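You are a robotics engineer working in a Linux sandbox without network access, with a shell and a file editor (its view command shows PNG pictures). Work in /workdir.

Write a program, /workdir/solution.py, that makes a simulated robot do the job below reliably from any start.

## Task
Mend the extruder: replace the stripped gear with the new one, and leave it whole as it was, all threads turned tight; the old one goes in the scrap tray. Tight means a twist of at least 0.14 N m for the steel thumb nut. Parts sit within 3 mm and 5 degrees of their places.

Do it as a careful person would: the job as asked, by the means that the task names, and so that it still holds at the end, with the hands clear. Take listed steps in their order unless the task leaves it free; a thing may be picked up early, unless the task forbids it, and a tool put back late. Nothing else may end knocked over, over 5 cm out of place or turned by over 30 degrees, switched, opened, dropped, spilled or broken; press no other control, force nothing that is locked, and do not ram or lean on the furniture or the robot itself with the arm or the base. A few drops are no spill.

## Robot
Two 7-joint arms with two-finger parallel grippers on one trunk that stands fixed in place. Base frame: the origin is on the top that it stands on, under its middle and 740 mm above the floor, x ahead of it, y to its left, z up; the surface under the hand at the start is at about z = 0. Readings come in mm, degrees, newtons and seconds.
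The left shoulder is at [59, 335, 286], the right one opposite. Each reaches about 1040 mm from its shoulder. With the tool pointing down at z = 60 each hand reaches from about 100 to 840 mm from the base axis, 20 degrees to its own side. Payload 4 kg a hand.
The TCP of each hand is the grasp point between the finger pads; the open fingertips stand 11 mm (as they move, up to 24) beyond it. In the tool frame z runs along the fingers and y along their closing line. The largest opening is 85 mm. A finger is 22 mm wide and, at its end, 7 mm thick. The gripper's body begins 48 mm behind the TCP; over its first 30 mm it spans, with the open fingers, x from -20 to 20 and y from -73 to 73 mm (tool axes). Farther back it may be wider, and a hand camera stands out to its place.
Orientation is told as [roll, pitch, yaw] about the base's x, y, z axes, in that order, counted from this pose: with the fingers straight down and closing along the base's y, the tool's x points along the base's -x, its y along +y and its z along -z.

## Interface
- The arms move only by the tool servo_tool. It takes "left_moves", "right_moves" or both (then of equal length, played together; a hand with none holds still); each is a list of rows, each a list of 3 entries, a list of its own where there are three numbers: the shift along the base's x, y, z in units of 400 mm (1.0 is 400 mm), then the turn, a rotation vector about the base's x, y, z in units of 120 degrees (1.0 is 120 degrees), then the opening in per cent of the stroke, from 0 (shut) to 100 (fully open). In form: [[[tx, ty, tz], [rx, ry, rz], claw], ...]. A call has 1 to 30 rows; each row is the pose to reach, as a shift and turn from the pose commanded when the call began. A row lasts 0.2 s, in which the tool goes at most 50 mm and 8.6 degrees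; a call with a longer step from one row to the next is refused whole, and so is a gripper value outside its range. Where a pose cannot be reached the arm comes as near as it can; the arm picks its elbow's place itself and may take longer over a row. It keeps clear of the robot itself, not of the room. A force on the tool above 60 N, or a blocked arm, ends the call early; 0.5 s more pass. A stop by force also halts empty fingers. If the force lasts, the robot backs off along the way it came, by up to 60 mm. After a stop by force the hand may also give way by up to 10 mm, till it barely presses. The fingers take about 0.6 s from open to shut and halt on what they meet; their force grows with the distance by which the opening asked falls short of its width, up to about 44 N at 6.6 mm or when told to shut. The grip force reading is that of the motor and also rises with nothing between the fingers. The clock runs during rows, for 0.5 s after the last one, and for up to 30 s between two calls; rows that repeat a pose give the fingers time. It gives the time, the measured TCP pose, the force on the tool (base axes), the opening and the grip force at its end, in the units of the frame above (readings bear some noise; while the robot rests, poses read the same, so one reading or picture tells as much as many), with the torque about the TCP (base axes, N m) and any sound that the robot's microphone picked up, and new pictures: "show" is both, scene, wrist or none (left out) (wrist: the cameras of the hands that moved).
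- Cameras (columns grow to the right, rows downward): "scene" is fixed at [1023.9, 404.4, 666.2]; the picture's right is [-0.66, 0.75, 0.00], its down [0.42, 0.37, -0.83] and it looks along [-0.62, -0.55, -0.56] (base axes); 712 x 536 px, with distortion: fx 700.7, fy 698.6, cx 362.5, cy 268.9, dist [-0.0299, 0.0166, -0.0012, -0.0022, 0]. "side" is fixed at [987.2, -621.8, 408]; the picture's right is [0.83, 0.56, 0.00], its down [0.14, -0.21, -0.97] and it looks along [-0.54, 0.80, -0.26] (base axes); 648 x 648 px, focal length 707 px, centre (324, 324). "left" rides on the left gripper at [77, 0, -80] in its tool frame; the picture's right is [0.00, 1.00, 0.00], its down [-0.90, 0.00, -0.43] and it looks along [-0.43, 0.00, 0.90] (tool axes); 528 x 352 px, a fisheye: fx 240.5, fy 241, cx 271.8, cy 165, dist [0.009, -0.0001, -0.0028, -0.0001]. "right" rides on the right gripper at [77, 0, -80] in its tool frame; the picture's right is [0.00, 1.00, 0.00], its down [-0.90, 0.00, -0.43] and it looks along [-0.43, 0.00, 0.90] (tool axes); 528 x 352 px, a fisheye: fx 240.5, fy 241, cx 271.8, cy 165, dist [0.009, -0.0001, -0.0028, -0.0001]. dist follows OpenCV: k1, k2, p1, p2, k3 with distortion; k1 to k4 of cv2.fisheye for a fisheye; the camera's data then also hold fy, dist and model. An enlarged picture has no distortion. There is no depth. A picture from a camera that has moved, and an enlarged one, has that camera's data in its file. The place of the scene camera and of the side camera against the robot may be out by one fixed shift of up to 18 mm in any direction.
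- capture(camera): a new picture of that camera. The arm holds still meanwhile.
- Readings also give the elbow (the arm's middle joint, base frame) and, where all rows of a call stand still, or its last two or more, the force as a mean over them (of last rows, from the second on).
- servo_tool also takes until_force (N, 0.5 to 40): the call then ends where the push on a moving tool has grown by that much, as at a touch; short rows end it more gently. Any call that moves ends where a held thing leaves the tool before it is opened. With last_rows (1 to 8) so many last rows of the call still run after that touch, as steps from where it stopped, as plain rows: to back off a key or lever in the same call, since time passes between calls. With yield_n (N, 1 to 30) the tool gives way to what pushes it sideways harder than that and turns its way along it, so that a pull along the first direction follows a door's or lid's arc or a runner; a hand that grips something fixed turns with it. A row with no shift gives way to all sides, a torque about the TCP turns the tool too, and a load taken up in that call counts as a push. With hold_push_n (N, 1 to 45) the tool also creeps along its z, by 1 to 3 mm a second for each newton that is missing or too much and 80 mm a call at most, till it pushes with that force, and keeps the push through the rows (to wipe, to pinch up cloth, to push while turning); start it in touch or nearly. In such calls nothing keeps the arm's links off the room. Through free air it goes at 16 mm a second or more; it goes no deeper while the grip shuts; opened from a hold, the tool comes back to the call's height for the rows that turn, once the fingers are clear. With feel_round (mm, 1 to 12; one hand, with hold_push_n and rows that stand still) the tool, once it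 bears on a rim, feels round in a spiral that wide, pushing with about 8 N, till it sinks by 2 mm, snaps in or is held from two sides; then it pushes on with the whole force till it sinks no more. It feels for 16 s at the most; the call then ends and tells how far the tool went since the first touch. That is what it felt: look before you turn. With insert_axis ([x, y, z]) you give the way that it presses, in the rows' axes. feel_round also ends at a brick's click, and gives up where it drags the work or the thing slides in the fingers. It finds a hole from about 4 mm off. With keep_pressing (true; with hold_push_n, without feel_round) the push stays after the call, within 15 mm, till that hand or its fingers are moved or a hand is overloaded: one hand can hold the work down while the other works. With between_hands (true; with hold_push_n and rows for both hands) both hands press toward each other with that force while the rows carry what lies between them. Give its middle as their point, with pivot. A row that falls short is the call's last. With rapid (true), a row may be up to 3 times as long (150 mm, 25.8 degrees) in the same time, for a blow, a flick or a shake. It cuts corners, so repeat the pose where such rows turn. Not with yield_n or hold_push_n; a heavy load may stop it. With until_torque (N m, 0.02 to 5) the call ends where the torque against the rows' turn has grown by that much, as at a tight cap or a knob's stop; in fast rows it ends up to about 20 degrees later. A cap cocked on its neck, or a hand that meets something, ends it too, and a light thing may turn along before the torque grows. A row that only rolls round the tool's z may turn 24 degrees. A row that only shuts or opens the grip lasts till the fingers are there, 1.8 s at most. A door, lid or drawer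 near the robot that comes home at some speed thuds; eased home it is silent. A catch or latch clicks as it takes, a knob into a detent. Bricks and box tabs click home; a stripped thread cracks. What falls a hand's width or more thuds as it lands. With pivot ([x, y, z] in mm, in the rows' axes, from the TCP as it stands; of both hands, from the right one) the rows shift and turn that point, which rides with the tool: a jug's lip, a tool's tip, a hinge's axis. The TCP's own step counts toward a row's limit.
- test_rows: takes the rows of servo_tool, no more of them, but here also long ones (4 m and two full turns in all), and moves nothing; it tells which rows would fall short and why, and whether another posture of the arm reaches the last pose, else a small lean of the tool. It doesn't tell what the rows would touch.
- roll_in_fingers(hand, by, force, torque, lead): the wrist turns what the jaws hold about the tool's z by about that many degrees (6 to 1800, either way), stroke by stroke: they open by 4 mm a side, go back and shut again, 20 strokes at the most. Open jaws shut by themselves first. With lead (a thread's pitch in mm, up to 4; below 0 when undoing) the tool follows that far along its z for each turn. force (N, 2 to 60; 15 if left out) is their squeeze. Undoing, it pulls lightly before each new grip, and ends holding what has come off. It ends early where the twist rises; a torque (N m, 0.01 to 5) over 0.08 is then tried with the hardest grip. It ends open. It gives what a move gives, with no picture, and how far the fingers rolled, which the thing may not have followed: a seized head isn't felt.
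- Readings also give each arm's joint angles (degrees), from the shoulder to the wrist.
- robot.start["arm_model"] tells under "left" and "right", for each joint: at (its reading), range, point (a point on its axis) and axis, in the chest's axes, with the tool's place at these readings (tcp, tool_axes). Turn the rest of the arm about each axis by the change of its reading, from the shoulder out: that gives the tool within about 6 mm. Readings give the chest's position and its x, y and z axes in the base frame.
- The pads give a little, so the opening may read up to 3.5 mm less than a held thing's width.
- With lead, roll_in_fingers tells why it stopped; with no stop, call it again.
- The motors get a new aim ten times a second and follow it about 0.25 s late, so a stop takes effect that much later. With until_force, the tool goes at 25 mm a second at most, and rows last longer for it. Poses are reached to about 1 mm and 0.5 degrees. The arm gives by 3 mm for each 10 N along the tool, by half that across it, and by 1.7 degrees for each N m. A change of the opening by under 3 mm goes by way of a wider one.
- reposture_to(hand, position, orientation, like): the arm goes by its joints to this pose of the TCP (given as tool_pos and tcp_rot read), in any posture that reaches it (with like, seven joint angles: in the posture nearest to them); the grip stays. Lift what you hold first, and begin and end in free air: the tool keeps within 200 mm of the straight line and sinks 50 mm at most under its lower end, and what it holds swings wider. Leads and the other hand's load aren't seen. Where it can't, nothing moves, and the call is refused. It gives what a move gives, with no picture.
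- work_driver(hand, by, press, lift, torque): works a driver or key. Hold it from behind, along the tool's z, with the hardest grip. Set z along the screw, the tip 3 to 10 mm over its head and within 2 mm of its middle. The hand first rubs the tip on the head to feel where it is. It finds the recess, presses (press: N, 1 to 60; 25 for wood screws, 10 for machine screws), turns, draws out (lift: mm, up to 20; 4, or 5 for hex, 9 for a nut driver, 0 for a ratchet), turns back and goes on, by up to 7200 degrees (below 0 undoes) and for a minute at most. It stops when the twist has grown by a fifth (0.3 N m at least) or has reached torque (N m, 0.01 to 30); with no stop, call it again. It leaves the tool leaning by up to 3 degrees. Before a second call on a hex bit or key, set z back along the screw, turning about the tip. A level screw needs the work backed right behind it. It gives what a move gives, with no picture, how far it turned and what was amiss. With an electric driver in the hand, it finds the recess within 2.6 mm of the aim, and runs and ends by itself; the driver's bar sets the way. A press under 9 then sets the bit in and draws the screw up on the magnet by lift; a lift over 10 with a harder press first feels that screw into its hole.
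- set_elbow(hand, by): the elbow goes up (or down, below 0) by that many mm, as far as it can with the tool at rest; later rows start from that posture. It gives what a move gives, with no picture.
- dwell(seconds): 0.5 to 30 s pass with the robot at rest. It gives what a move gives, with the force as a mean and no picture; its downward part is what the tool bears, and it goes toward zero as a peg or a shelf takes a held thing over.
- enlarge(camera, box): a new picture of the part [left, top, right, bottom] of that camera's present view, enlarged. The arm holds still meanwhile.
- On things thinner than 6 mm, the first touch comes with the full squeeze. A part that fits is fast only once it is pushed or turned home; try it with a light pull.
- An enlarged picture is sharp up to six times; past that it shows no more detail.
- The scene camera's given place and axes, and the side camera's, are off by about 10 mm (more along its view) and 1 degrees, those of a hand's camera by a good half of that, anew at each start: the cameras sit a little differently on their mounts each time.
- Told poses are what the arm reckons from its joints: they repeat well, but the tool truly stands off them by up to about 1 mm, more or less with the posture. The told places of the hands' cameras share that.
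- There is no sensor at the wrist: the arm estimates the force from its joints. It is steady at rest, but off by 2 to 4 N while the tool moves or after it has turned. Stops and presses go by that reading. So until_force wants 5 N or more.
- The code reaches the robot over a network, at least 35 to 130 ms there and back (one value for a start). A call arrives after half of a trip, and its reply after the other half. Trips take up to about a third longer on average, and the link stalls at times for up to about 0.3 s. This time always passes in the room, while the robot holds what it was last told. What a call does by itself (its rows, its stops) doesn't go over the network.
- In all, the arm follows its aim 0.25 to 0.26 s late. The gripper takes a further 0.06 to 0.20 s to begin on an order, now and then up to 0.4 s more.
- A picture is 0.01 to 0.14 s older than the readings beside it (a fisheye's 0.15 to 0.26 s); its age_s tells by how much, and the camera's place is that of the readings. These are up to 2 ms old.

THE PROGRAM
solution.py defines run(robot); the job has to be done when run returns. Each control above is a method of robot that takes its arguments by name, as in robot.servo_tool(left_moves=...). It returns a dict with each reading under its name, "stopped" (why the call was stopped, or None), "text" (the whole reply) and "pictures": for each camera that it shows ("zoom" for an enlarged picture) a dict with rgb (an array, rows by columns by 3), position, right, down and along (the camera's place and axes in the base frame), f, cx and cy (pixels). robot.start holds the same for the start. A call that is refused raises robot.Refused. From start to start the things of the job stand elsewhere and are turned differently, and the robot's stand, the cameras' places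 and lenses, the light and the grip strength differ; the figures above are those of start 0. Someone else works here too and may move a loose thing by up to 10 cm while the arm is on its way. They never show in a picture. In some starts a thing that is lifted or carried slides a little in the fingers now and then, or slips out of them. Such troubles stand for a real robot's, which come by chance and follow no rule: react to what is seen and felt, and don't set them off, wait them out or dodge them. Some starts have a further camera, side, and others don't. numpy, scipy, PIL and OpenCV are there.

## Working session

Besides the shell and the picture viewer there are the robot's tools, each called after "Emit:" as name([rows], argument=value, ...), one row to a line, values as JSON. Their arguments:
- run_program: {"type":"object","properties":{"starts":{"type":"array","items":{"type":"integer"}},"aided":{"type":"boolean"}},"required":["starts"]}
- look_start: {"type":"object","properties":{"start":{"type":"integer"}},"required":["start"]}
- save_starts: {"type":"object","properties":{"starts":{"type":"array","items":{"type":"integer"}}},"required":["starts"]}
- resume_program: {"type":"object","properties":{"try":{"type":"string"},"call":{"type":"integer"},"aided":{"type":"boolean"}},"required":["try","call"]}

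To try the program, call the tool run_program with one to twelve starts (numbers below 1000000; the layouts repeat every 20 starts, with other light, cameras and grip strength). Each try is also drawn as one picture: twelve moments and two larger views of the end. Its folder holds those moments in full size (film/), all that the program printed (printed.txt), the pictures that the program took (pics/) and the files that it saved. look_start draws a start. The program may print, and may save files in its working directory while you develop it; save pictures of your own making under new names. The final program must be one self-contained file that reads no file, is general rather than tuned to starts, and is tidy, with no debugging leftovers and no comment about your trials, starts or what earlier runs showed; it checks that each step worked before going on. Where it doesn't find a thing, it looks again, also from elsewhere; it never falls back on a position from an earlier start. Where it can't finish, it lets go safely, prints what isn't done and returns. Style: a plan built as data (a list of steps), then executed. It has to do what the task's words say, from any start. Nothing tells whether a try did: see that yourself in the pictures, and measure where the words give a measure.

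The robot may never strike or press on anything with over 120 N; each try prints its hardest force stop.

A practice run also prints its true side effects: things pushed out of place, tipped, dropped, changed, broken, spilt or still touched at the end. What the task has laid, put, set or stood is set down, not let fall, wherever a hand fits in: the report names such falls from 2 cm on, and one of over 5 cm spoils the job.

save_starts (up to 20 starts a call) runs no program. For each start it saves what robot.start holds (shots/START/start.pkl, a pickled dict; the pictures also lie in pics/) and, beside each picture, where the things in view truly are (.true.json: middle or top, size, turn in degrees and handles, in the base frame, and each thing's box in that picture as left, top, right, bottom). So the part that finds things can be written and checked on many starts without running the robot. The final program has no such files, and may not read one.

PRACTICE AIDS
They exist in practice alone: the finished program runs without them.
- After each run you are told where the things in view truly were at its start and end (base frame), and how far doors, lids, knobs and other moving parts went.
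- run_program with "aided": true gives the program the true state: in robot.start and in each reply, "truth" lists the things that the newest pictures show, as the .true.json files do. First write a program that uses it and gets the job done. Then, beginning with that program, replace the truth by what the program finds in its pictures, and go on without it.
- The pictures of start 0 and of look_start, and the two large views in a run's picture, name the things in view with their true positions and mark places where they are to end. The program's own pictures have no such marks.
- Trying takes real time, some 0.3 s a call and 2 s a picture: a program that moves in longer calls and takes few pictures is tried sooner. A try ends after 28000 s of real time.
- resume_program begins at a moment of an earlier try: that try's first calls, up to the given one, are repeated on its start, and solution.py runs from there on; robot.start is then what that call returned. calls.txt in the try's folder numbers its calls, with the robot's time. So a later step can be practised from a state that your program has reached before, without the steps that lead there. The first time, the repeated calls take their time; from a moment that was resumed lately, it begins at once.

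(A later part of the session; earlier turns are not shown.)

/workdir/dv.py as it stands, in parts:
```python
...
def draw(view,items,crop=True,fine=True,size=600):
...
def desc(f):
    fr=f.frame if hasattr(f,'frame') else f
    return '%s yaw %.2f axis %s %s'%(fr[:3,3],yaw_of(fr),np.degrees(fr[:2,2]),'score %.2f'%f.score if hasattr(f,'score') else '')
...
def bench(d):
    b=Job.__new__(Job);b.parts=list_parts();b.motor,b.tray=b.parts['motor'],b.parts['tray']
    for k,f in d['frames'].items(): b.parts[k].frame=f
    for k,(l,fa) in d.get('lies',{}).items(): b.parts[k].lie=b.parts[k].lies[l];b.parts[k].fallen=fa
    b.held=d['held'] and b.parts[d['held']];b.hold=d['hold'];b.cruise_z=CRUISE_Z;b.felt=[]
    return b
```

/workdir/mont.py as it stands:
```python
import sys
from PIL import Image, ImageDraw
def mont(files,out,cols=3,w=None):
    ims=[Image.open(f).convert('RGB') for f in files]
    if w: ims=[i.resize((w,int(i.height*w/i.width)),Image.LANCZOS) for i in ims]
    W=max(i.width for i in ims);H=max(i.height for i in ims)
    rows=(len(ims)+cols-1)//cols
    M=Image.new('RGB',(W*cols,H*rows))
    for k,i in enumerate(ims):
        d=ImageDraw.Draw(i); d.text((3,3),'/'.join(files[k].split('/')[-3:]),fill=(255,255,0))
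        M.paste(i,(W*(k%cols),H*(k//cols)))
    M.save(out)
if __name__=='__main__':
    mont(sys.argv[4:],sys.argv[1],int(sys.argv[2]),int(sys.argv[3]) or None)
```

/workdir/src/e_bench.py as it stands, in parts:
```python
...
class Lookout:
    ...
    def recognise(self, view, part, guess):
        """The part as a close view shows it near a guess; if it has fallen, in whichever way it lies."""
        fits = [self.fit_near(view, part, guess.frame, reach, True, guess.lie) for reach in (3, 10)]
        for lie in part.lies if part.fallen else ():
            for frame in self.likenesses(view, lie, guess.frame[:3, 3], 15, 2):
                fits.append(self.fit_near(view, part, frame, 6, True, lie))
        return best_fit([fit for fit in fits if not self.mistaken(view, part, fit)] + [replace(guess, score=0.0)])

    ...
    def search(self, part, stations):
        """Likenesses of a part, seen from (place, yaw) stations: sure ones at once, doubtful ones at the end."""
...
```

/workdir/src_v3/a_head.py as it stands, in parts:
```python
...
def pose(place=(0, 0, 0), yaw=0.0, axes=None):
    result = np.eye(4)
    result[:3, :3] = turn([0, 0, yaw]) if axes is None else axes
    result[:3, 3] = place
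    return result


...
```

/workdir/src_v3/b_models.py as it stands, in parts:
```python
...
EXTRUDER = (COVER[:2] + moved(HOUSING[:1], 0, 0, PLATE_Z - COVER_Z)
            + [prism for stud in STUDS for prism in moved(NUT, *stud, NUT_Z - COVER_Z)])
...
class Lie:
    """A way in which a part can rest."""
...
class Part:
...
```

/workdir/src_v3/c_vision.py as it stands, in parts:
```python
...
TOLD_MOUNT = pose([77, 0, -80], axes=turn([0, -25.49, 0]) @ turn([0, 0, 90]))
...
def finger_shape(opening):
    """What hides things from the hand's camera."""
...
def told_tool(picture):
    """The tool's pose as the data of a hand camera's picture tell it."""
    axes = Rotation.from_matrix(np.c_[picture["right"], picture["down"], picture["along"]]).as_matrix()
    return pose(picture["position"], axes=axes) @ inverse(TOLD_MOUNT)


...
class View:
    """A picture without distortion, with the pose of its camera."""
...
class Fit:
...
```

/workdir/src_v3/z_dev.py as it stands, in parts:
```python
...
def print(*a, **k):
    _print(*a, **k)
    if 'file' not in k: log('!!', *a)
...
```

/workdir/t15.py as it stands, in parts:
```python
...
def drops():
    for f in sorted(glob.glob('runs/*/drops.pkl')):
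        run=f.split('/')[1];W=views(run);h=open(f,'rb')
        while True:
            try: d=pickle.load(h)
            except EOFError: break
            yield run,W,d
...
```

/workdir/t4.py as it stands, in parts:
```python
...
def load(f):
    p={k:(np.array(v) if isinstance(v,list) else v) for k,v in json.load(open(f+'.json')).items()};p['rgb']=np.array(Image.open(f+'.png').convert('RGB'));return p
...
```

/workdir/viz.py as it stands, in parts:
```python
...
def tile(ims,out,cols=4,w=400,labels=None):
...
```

View /workdir/pics/m113a.png

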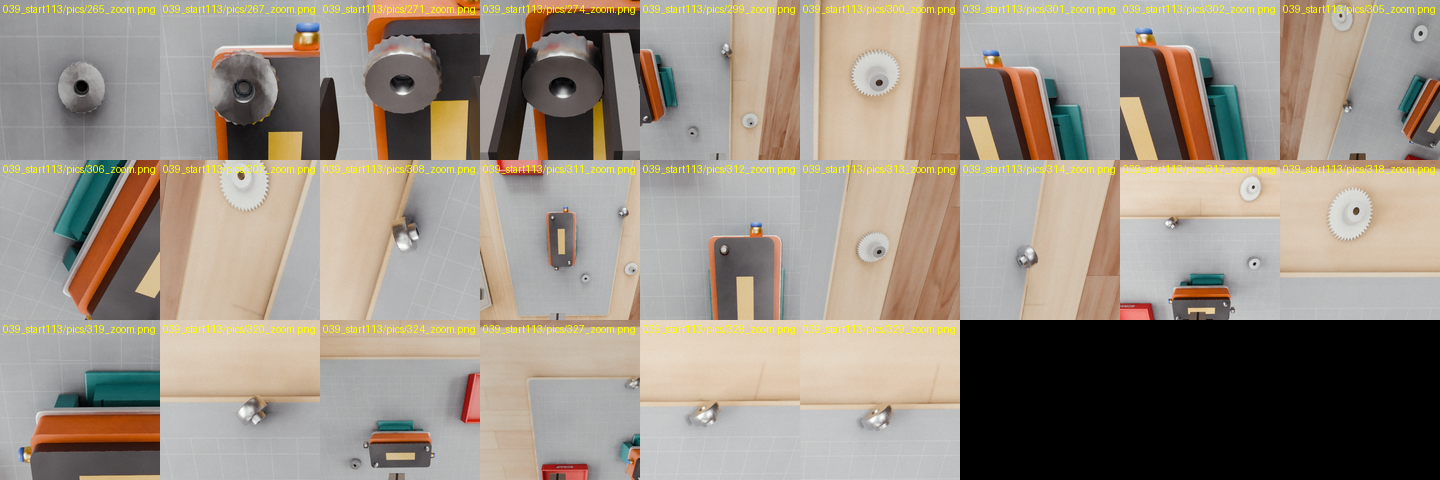

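```bash
cd /workdir; cp -r src src_v4; cat src/z_dev.py dv.py x3.py x2.py t15.py lg.sh
```

```text
# ======== DEV
import pickle, time, sys
np.set_printoptions(precision=2, suppress=True, linewidth=200)
LOG = open('log.txt', 'w')
def log(*a): print(*a, file=LOG, flush=True)
def desc(f):
    if f is None: return 'None'
    fr = f.frame if hasattr(f, 'frame') else f
    return '%s y%.1f ax%s %s' % (fr[:3, 3], yaw_of(fr), np.round(np.degrees(fr[:2, 2]), 1), 's%.2f' % f.score if hasattr(f, 'score') else '')
class Spy:
    def __init__(s, r): s.r = r; s.start = r.start; s.Refused = r.Refused; s.n = 0; s.pic = 0; s.truth = []; s.t = 0
    def __getattr__(s, name):
        def call(**kw):
            r = getattr(s.r, name)(**kw); s.n += 1
            if r.get('truth'): s.truth = r['truth']
            if name in ('enlarge', 'capture'): s.pic += 1; return r
            h = 'left' if 'left_moves' in kw or kw.get('hand') == 'left' else 'right'; s.t = r['t']
            rows = kw.get(h + '_moves'); o = {k: v for k, v in kw.items() if 'moves' not in k and k != 'hand'}
            log('    .', s.n, name[:5], 't%.1f' % r['t'], np.array(r[h + '_tool_pos']), np.array(r[h + '_tcp_rot']), 'F', np.array(r[h + '_force']), 'Tz', r[h + '_torque'][2], 'op', r[h + '_opening'], r[h + '_grip_force'], 'j', np.round(r[h + '_joint angles']).astype(int),
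                ('d', np.round(np.array(rows[-1][0]) * 400, 1).tolist(), round(rows[-1][1][2] * 120)) if rows else '', o or '', (r['stopped'] or '')[:110], [l for l in r['text'].split('\n') if not l.startswith(('left', 'right', 'chest', 't:', 'stopped'))] or '')
            return r
        return call
def tr(spy, part):
    key = {'old gear': 'stripped', 'first nut': 'nut', 'second nut': 'nut', 'housing': 'gear housing'}.get(part.name, part.name)
    return [(t['centre'], t.get('yaw'), t.get('tilt'), t.get('foot_top_z')) for t in spy.truth if key in t['name'] and 'centre' in t]
VIEWS = []
def wrap_method(cls, name, after):
    f = getattr(cls, name)
    def g(self, *a, **k):
        t0 = time.process_time(); r = f(self, *a, **k); after(self, r, time.process_time() - t0, *a, **k); return r
    setattr(cls, name, g)
def _look(self, v, dt, *a):
    v.n = self.robot.n; VIEWS.append(dict(n=v.n, jpg=cv2.imencode('.png', v.rgb.astype(np.uint8))[1], f=v.focal, cx=v.centre[0] + .5, cy=v.centre[1] + .5, tool=v.tool, mount=self.mount, op=self.opening, truth=self.robot.truth, frames={k: p.frame for k, p in JOB.parts.items()}, lies={k: (p.lies.index(p.lie), p.fallen) for k, p in JOB.parts.items()}, held=JOB.held and JOB.held.name, hold=JOB.hold))
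    pickle.dump(VIEWS[-1], open('views.pkl', 'ab')); VIEWS.clear()
wrap_method(Arm, 'look', _look)
wrap_method(Job, 'fit_near', lambda s, r, dt, v, p, g, reach, *a, **k: log('   fit', v.n, p.name, 'r%.0f' % reach, desc(r), 'L%d' % p.lies.index(r.lie), '%.1fs' % dt))
wrap_method(Job, 'measure', lambda s, r, dt, p, *a: log('  MEASURE', s.robot.n, p.name, 'L%d' % p.lies.index(r.lie), desc(r), tr(s.robot, p)))
wrap_method(Job, 'slid', lambda s, r, dt: log('  SLID' if r else '  steady', s.robot.n, s.held.name, desc(DOWN @ s.hold), 'free', desc(LAST['locate']), 'now', desc(s.arm.tool @ s.hold), tr(s.robot, s.held)))
wrap_method(Job, 'pick', lambda s, r, dt, p: log('  PICK', p.name, r, desc(DOWN @ s.hold), tr(s.robot, p)))
wrap_method(Job, 'feel', lambda s, r, dt, *a: log('  FEEL short %.2f' % r))
wrap_method(Job, 'find_posts', lambda s, r, dt, p: log('  POSTS', p.name, desc(r), 'seat', desc(s.seat_of(p)), 'last', desc(LAST['locate'])))
wrap_method(Job, 'gauge', lambda s, r, dt, p: log('  SEAT', p.name, r, desc(p.frame), tr(s.robot, p)))
LAST = {}
_locate, _best_fit, _calibrate = locate, best_fit, calibrate
def locate(*a, **k):
    LAST['locate'] = r = _locate(*a, **k); LAST['two'] = None; return r
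def best_fit(f):
    r = _best_fit(f); LAST['two'] = Fit(r.frame, r.score); return r
def calibrate(v, *a):
    r = _calibrate(v, *a); o = inverse(TOLD_MOUNT) @ r[0]; log('  CAL', len(v), o[:3, 3], turn_vector(o), desc(r[1]), 'rms %.2f' % r[2], desc(LAST['locate'])); return r
_print = print
def print(*a, **k):
    _print(*a, **k)
    if 'file' not in k: log('!!', *a)
def run(robot):
    global JOB
    spy = Spy(robot); first = 0
    if RESUME:
        st = pickle.load(open(RESUME, 'rb')); spy.start = st['start']; first = st['step']
    JOB = job = Job(spy)
    if RESUME:
        for k, f in st['frames'].items(): job.parts[k].frame = f
        job.arm.__dict__.update({k: st['arm'][k] for k in ('mount', 'picture_offset', 'claw')}); job.cruise_z = CRUISE_Z
    for number, step in list(enumerate(PLAN))[first:UNTIL]:
        log('STEP', number, step.aim, 'call', spy.n, 't', spy.t, 'cpu %.0f' % time.process_time())
        pickle.dump(dict(step=number, start=spy.start, frames={k: p.frame for k, p in job.parts.items()}, arm={k: v for k, v in job.arm.__dict__.items() if k != 'robot'}), open('state%d.pkl' % number, 'wb'))
        if not carry_out(job, step):
            any(carry_out(job, way) for way in WAYS_OUT)
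            print("Not done from: " + step.aim); return
    print('done', spy.n, spy.t)
import pickle,time,viz,glob
for f in ('a_head','b_models','c_vision','d_arm','e_bench','f_job'): exec(open(f'/workdir/src/{f}.py').read())
np.set_printoptions(precision=2,suppress=True,linewidth=200)
def draw(view,items,crop=True,fine=True,size=600):
    im=view.rgb.astype(np.uint8);pts=[view.project(fr,view.edges(sh,fr,fine)[0]) for sh,fr in items]
    allp=np.vstack(pts+[np.zeros((0,2))])
    if crop and len(allp)>3:
        c=(allp.min(0)+allp.max(0))/2;h=(allp.max(0)-allp.min(0)).max()*.6+8
    else: c=np.array([264,264]);h=264
    k=size/(2*h);M=np.array([[k,0,size/2-k*c[0]],[0,k,size/2-k*c[1]]])
    im=cv2.warpAffine(im,M,(size,size),flags=cv2.INTER_CUBIC)
    for p,col in zip(pts,[(0,255,0),(0,128,255),(255,0,255),(255,255,0)]*5):
        for q in p@M[:,:2].T+M[:,2]: cv2.circle(im,(int(q[0]*16),int(q[1]*16)),20,col,-1,cv2.LINE_AA,4)
    return im
def desc(f):
    fr=f.frame if hasattr(f,'frame') else f
    return '%s yaw %.2f axis %s %s'%(fr[:3,3],yaw_of(fr),np.degrees(fr[:2,2]),'score %.2f'%f.score if hasattr(f,'score') else '')
def resid(view,shape,fr):
    out=[]
    for i,p in enumerate(shape):
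        sh=[Prism(**dict(q.__dict__,weight=1.0*(j==i))) for j,q in enumerate(shape)]
        e=view.edges(sh,fr)
        if len(e[0])<5: out.append('-');continue
        f,n,t=view.trace(e,fr,0.7);u=view.project(fr,e[0])
        nn=np.cross(e[1],[0,0,1.]);vert=np.abs(e[1][:,2])>.9;nn[vert]=unit((e[0][vert]-[p.x,p.y,0])*[1,1,0])
        g=((view.project(fr,e[0]+.1*nn)-u)*n).sum(1)/.1;d=((f-u)*n).sum(1)/g;ok=t>.4*e[2]
        if ok.sum()<5: out.append('-');continue
        x=least_squares(lambda x:(d-x[0]-nn[:,:2]@x[1:])[ok],np.zeros(3),loss='cauchy',f_scale=.1).x
        out.append('%d:%s'%(i,x))
    return ' '.join(out)
def views(run):
    f=open(glob.glob(f'/workdir/runs/{run}/views.pkl')[0],'rb');out={}
    while True:
        try: d=pickle.load(f)
        except EOFError: return out
        out[d['n']]=d
def mk(d):
    return View(dict(rgb=cv2.imdecode(d['jpg'],1),f=d['f'],cx=d['cx'],cy=d['cy']),d['tool'],d['mount'],finger_shape(d['op']))
def bench(d):
    b=Job.__new__(Job);b.parts=list_parts();b.motor,b.tray=b.parts['motor'],b.parts['tray']
    for k,f in d['frames'].items(): b.parts[k].frame=f
    for k,(l,fa) in d.get('lies',{}).items(): b.parts[k].lie=b.parts[k].lies[l];b.parts[k].fallen=fa
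    b.held=d['held'] and b.parts[d['held']];b.hold=d['hold'];b.cruise_z=CRUISE_Z;b.felt=[]
    return b

def run(robot):
    """resume from the end of a drop run: every loose part counts as fallen"""
    global JOB
    import glob
    spy = Spy(robot); now = robot.dwell(seconds=0.5); best = None
    for f in glob.glob('/workdir/runs/016_*/last.pkl'):
        d = pickle.load(open(f, 'rb')); e = np.linalg.norm(d['tool'][:3, 3] - now['right_tool_pos'])
        if best is None or e < best[0]: best = e, d, f.split('start')[1].split('/')[0]
    _, d, n = best
    spy.start = pickle.load(open('/workdir/shots/%s/start.pkl' % n, 'rb'))
    JOB = job = Job(spy); job.cruise_z = CRUISE_Z; arm = job.arm; arm.mount = d['mount']; arm.claw = d['op']
    arm.picture_offset = np.mean([arm.read(robot.dwell(seconds=.5)) and arm.tool[:3, 3] for _ in range(4)], 0) - told_tool(robot.capture(camera='right')['pictures']['right'])[:3, 3]
    for k, f in d['frames'].items(): job.parts[k].frame = f
    for p in job.parts.values(): p.fallen = p.name not in ('motor', 'tray') and not job.seated(p)
    for number, step in enumerate(TODO[int(n)]):
        step = PLAN[step] if isinstance(step, int) else Step(step, *(step.split(':') if ':' in step else ('take_off', step)))
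        log('STEP', number, step.aim, 'call', spy.n, 't', spy.t, 'cpu %.0f' % time.process_time())
        if not carry_out(job, step):
            print("Not done: " + step.aim)
            if not carry_out(job, Step("let go", "free_hand")): break
    spy.capture(camera='scene')
ATTEMPTS = 2
def _snap(self, r, dt, *a):
    if abs(self.aim[2, 2]) < .5:
        cv2.imwrite('hand%d.png' % self.robot.n, np.hstack([self.robot.r.enlarge(camera=h, box=[150, 60, 390, 300])['pictures']['zoom']['rgb'] for h in ('right', 'left')])[..., ::-1])
wrap_method(Arm, 'grip', _snap)
TODO = {18: ['find:cover', 'push_clear:cover', 'find:cover', 'find:housing', 'push_clear:housing', 'find:housing'], 19: ['housing', 'cover'], 16: ['new gear', 'old gear', 'housing', 'first nut'], 13: ['cover'], 9: ['cover', 'old gear', 'housing']}
ATTEMPTS = 5

def drop_data(job, spy, part, rng, tag):
    arm = job.arm
    job.rise()
    here = arm.aim
    seat = job.seat_of(part)
    over = apart(here, seat) < 10
    end = job.berth(part) if over else seat
    goal = pose([*end[:2, 3], here[2, 3]], axes=here[:3, :3])
    shift = goal[:3, 3] - here[:3, 3]; count = int(np.linalg.norm(shift) / 40) + 1
    k = rng.integers(0, count) if over else rng.integers(max(count - 3, 0), count)
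    rows = [[(shift * min(i + 1, count) / count / 400).tolist(), [0, 0, 0], 0 if i < k else (part.width + 14) / .85] for i in range(count + 4)]
    arm.read(spy.servo_tool(right_moves=rows)); arm.aim = arm.tool; arm.claw = part.width + 14
    job.held = None
    spy.dwell(seconds=2.0)
    place = np.r_[(here[:3, 3] + shift * min(k + 1.5, count) / count)[:2], BOARD_Z]
    key = {'old gear': 'stripped', 'first nut': 'nut', 'second nut': 'nut', 'housing': 'gear housing'}.get(part.name, part.name)
    def truth():
        ts = [t for t in spy.truth if key in t['name'] and 'tilt' in t]
        if 'nut' in key:
            other = job.parts['first nut' if part.name == 'second nut' else 'second nut']
            if len(ts) == 2: return max(ts, key=lambda t: np.linalg.norm(t['centre'] - other.top()))
            ts = [t for t in ts if np.linalg.norm(t['centre'] - other.top()) > 15]
        return ts[0] if ts else None
    job.stand_over(place, -90, 35, 200); wide = [arm.look(place + hull([disc(125, 0, 0)]), 0).n]
    t = truth()
    if t is None:
        spy.capture(camera='scene'); t = truth()
    if t is None:
        log('DROP', tag, part.name, 'lost'); part.frame = pose([900, 0, 0]); return False
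    log('DROP', tag, part.name, 'out' if over else 'in', k, count, 'rel', np.array(t['centre']) - job.motor.frame[:3, 3], 'tilt', t['tilt'], t['foot_top_z'])
    c = np.array(t['centre'])
    if t['tilt'] < 2 and t['foot_top_z'][0] < 10:
        part.frame = pose([*c[:2], t['foot_top_z'][0]], t['yaw'] - 90); return True
    ball = c + hull([disc(max(p.half_y for p in part.body), -5, 5)])
    zoom = [arm.look(ball, 12).n]
    job.stand_over(place, -250, 35, 200); wide.append(arm.look(place + hull([disc(125, 0, 0)]), 0).n); zoom.append(arm.look(ball, 12).n)
    close = []
    job.cruise_z = max(CRUISE_Z, t['foot_top_z'][1] + 15)
    for yaw in (-270, -180, -90, 0):
        job.stand_over(c, yaw, 35, 110); close.append(arm.look(ball, 10).n)
    t2 = truth() or t
    pickle.dump(dict(name=part.name, place=place, truth=t2, first=t, wide=wide, zoom=zoom, close=close), open('drops.pkl', 'ab'))
    part.frame = pose([*c[:2], t['foot_top_z'][0]], t['yaw'] - 90)
    if t['foot_top_z'][1] > 60: raise StopIteration
    return False

def run(robot):
    global JOB
    spy = Spy(robot); JOB = job = Job(spy)
    rng = np.random.default_rng(int(abs(robot.start['right_tool_pos'][0]) * 10))
    for step in PLAN[:3]: carry_out(job, step)
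    try:
        for name in ('first nut', 'second nut', 'cover', 'housing', 'old gear', 'new gear'):
            part = job.parts[name]
            for i in range(4):
                for attempt in range(2):
                    try:
                        job.find(part); job.take(part); job.rise(); job.check_held(); break
                    except Trouble as e:
                        log('!!', e); job.free_hand()
                if job.held is None or not drop_data(job, spy, part, rng, i): break
    except (StopIteration, Trouble) as e: log('!! end', e)
from dv import *
def drops():
    for f in sorted(glob.glob('runs/*/drops.pkl')):
        run=f.split('/')[1];W=views(run);h=open(f,'rb')
        while True:
            try: d=pickle.load(h)
            except EOFError: break
            yield run,W,d
if __name__=='__main__':
    ims=[];lab=[]
    for i,(run,W,d) in enumerate(drops()):
        ims.append(cv2.imdecode(W[d['close'][2]]['jpg'],1));lab.append('%d %s t%d'%(i,d['name'],d['truth']['tilt']))
    viz.tile(ims,'pics/a.png',6,250,lab)
#!/bin/bash
# lg.sh run fromstep tostep [all]
awk -v a=$2 -v b=$3 '/^STEP/{s=$2} s>=a&&s<=b' runs/$1/log.txt | grep -v 'fit .* r[25] .*[0-9]s$^' | ( [ "$4" = all ] && cat || grep -v '^    \.' ) | sed -e 's/  */ /g; s/\[ /[/g; s/ \]/]/g; s/ax\[-*0\. -*0\.\]//g; s/servo //; s/(right hand)//; s/the commanded pose.*//; s/until_force/uf/' | cut -c1-${W:-200}
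```

```bash
cd /workdir && python - <<'EOF'
import glob,re
from PIL import Image, ImageDraw
fs=sorted(glob.glob('runs/039_start113/pics/*_zoom.png'))
n=lambda f:int(re.search(r'/(\d+)_zoom',f)[1])
a=[f for f in fs if n(f)<240]
print(len(a))
w=100;cols=15
M=Image.new('RGB',(w*cols,w*((len(a)+cols-1)//cols)))
for k,f in enumerate(a):
    i=Image.open(f).convert('RGB').resize((w,w),Image.LANCZOS);ImageDraw.Draw(i).text((2,2),str(n(f)),fill=(0,0,255));M.paste(i,(w*(k%cols),w*(k//cols)))
M.save('pics/m113b.png')
EOF
```

```text
116
```

View /workdir/pics/m113b.png

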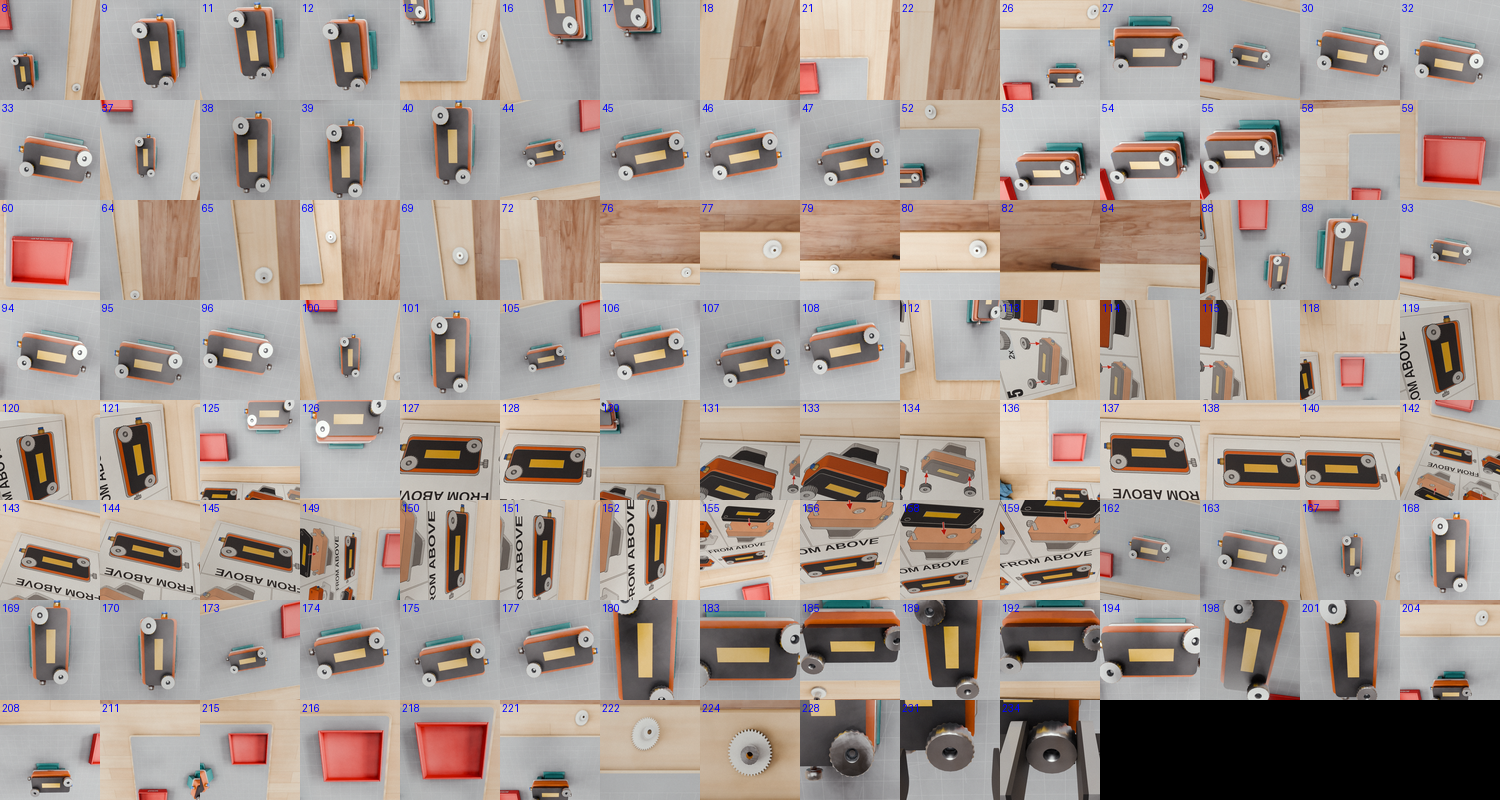

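```bash
cd /workdir && cat > t25.py <<'EOF'
from dv import *
import json,re,sys
from PIL import Image
def pic(f,mount=TOLD_MOUNT,op=85):
    d=json.load(open(f[:-4]+'.json'));d['rgb']=np.array(Image.open(f).convert('RGB'))
    return View(d,told_tool(d),mount,finger_shape(op))
def zooms(run): return {int(re.search(r'/(\d+)_zoom',f)[1]):f for f in sorted(glob.glob(f'runs/{run}/pics/*_zoom.png'))}
def blank():
    return bench(dict(frames={},held=None,hold=None))
def ground(v,z):
    r=v.camera[:3,:3]@np.r_[(264-v.centre)/v.focal,1];return v.camera[:3,3]+r*(z-v.camera[2,3])/r[2]
if __name__=='__main__':
    Z=zooms('039_start113');b=blank();ex=Part('extruder',[Lie(EXTRUDER,EXTRUDER,180)]);ims=[];lab=[]
    for n in (9,27,30,38,45,89,94,101,106,163,168,174):
        v=pic(Z[n]);f=b.recognise(v,ex,Fit(pose([490,-50,77]),1,ex.lie));print(n,desc(f),v.camera[:3,3])
        ims.append(draw(v,[(EXTRUDER,f.frame)],size=380));lab.append('%d %.2f'%(n,f.score))
    viz.tile(ims[:7]+[np.array(Image.open(Z[211]).convert('RGB'))],'pics/a.png',4,380,lab[:8])
    for r in sorted(glob.glob('runs/03[79]_*')):
        Z=zooms(r[5:]);print(r[-3:],next(i for i,(n,f) in enumerate(Z.items()) if json.load(open(f[:-4]+'.json'))['position'][2]<310),end='; ')
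EOF
python t25.py
```

```text
9 [478.7  -48.61  85.58] yaw 3.75 axis [4.81 5.89] score 0.61 [559.8  41.7 386.9]
27 [495.55 -43.87  95.81] yaw 0.31 axis [-0.12  0.01] score 0.89 [600.8   0.  387.6]
30 [492.79 -39.91  79.5 ] yaw 3.09 axis [0. 0.] score 0.42 [536.7 -36.8 387.3]
38 [482.34 -44.59  96.76] yaw 0.21 axis [0.62 0.01] score 0.94 [495.   -1.8 387.7]
45 [482.3  -56.79  96.98] yaw 0.18 axis [0.21 0.6 ] score 0.94 [453.8 -36.5 387.4]
89 [483.04 -44.62  95.06] yaw 0.02 axis [0.03 0.31] score 0.87 [400.   41.4 387.5]
94 [492.55 -39.86  77.07] yaw 2.21 axis [0. 0.] score 0.41 [524.2 -37.7 387.5]
101 [480.78 -49.23  82.11] yaw -2.56 axis [12.25  1.  ] score 0.42 [481.9  -2.6 387.2]
106 [482.14 -56.82  96.39] yaw 0.18 axis [0.32 0.6 ] score 0.93 [440.1 -37.1 387.1]
163 [493.56 -41.66  89.7 ] yaw 1.47 axis [1.48 0.23] score 0.61 [518.3 -40.3 388. ]
168 [482.53 -44.72  96.63] yaw 0.19 axis [0.2  0.14] score 0.95 [476.8  -5.8 388. ]
174 [482.37 -56.7   96.19] yaw 0.18 axis [0.2  0.46] score 0.93 [435.6 -40.  386.7]
100 8; 101 8; 102 8; 103 8; 104 8; 105 8; 106 8; 107 8; 108 8; 109 8; 110 8; 111 8; 112 8; 113 96; 114 8; 115 8; 116 12; 117 8; 118 8; 119 8; 120 8; 121 8; 122 8; 123 8; 
```

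View /workdir/pics/a.png

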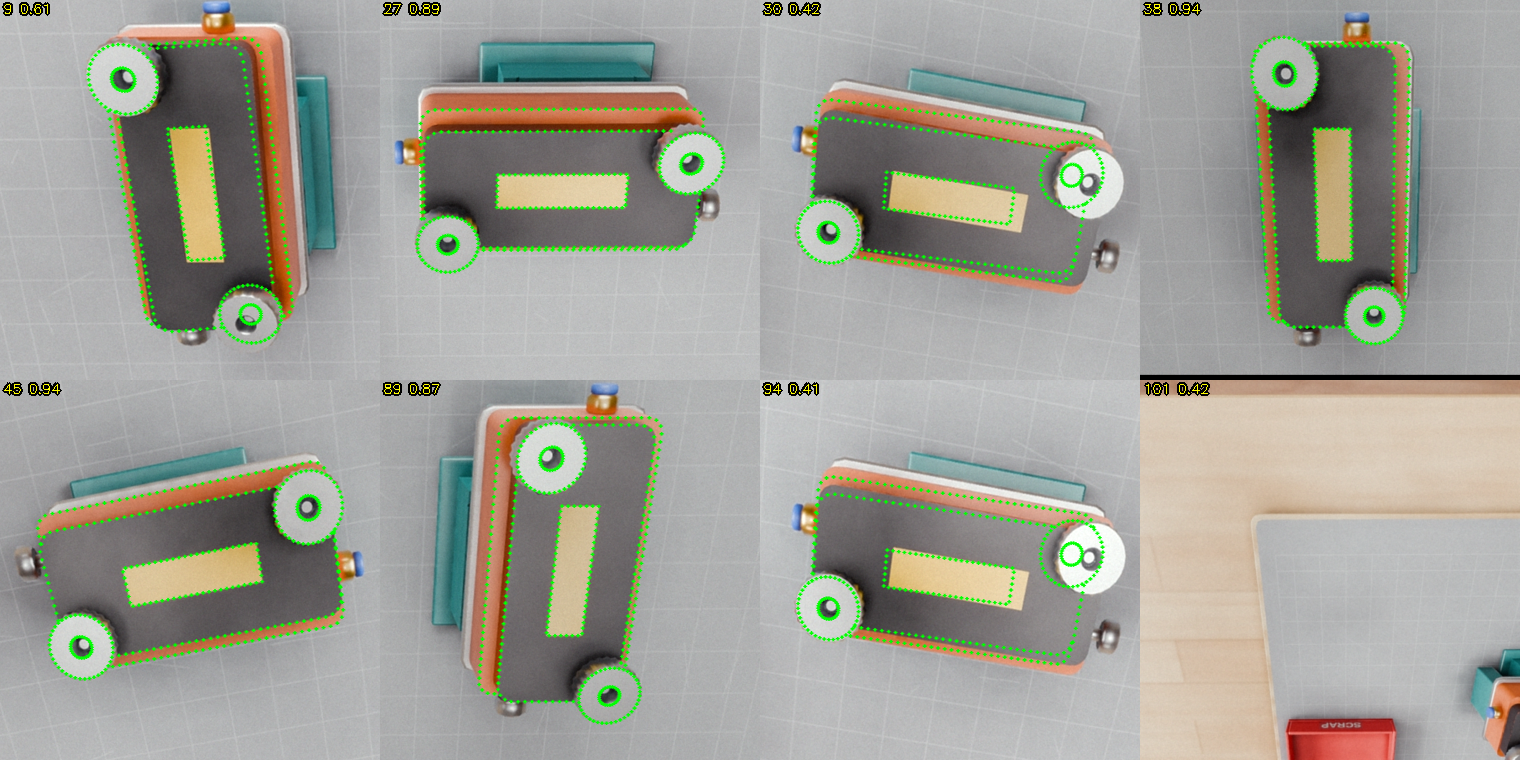

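```bash
cd /workdir; python - <<'EOF'
import glob,re,numpy as np
np.set_printoptions(precision=1,suppress=True,linewidth=200)
M={}
for f in glob.glob('runs/*/log.txt'):
    L=[l for l in open(f) if l.startswith('  CAL')]
    if L: M[f.split('start')[1].split('/')[0]]=[float(x) for g in re.findall(r'\[([^\]]*)\]',L[-1])[:2] for x in g.split()]
A=np.array(list(M.values()));print(len(A),A.mean(0),A.std(0),np.abs(A).max(0));print(np.sort(A[:,2]))
from t15 import *
for i,(run,W,d) in enumerate(drops()): print(i,run[9:],d['name'].split()[-1],d['truth']['tilt'],round(d['truth']['foot_top_z'][0]),end=' | ')
EOF
python -c "
from mont import mont
mont(['runs/039_start113/pics/%d_zoom.png'%n for n in (215,308,314,320)],'pics/a.png',4,380)"
```

```text
51 [-0.3 -0.5 -0.6  0.   0.3  0.1] [ 8.8  5.7 11.5  1.5  2.4  0.8] [57.4 34.5 66.5 10.6 17.1  5. ]
[-66.5 -13.9 -12.1 -11.3 -11.3  -9.6  -9.4  -8.5  -7.2  -6.8  -6.7  -5.8  -5.   -4.3  -3.4  -3.4  -2.1  -1.8  -1.1  -0.8  -0.7   0.8   0.8   1.3   1.7   1.8   1.9   2.6   2.7   2.9   3.1   3.4   3.5
   4.2   4.3   4.5   4.5   5.    5.1   5.3   5.4   6.1   6.3   7.1   7.8   7.8   8.1   9.4  11.2  14.3  17. ]
0 1 nut 0 86 | 1 13 nut 180 9 | 2 13 nut 180 9 | 3 13 cover 72 18 | 4 16 nut 180 9 | 5 16 nut 180 0 | 6 16 cover 90 9 | 7 16 housing 180 9 | 8 16 gear 126 -2 | 9 16 gear 14 8 | 10 18 nut 180 9 | 11 18 nut 180 9 | 12 18 cover 180 9 | 13 18 gear 7 8 | 14 18 gear 0 55 | 15 19 nut 180 9 | 16 19 nut 90 -743 | 17 19 cover 180 9 | 18 19 housing 180 9 | 19 19 gear 8 8 | 20 19 gear 16 8 | 21 5 nut 0 91 | 22 9 nut 180 9 | 23 9 nut 90 -4 | 24 9 cover 171 9 | 25 9 housing 15 0 | 26 9 gear 30 6 | 27 9 gear 30 -3 | 
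```

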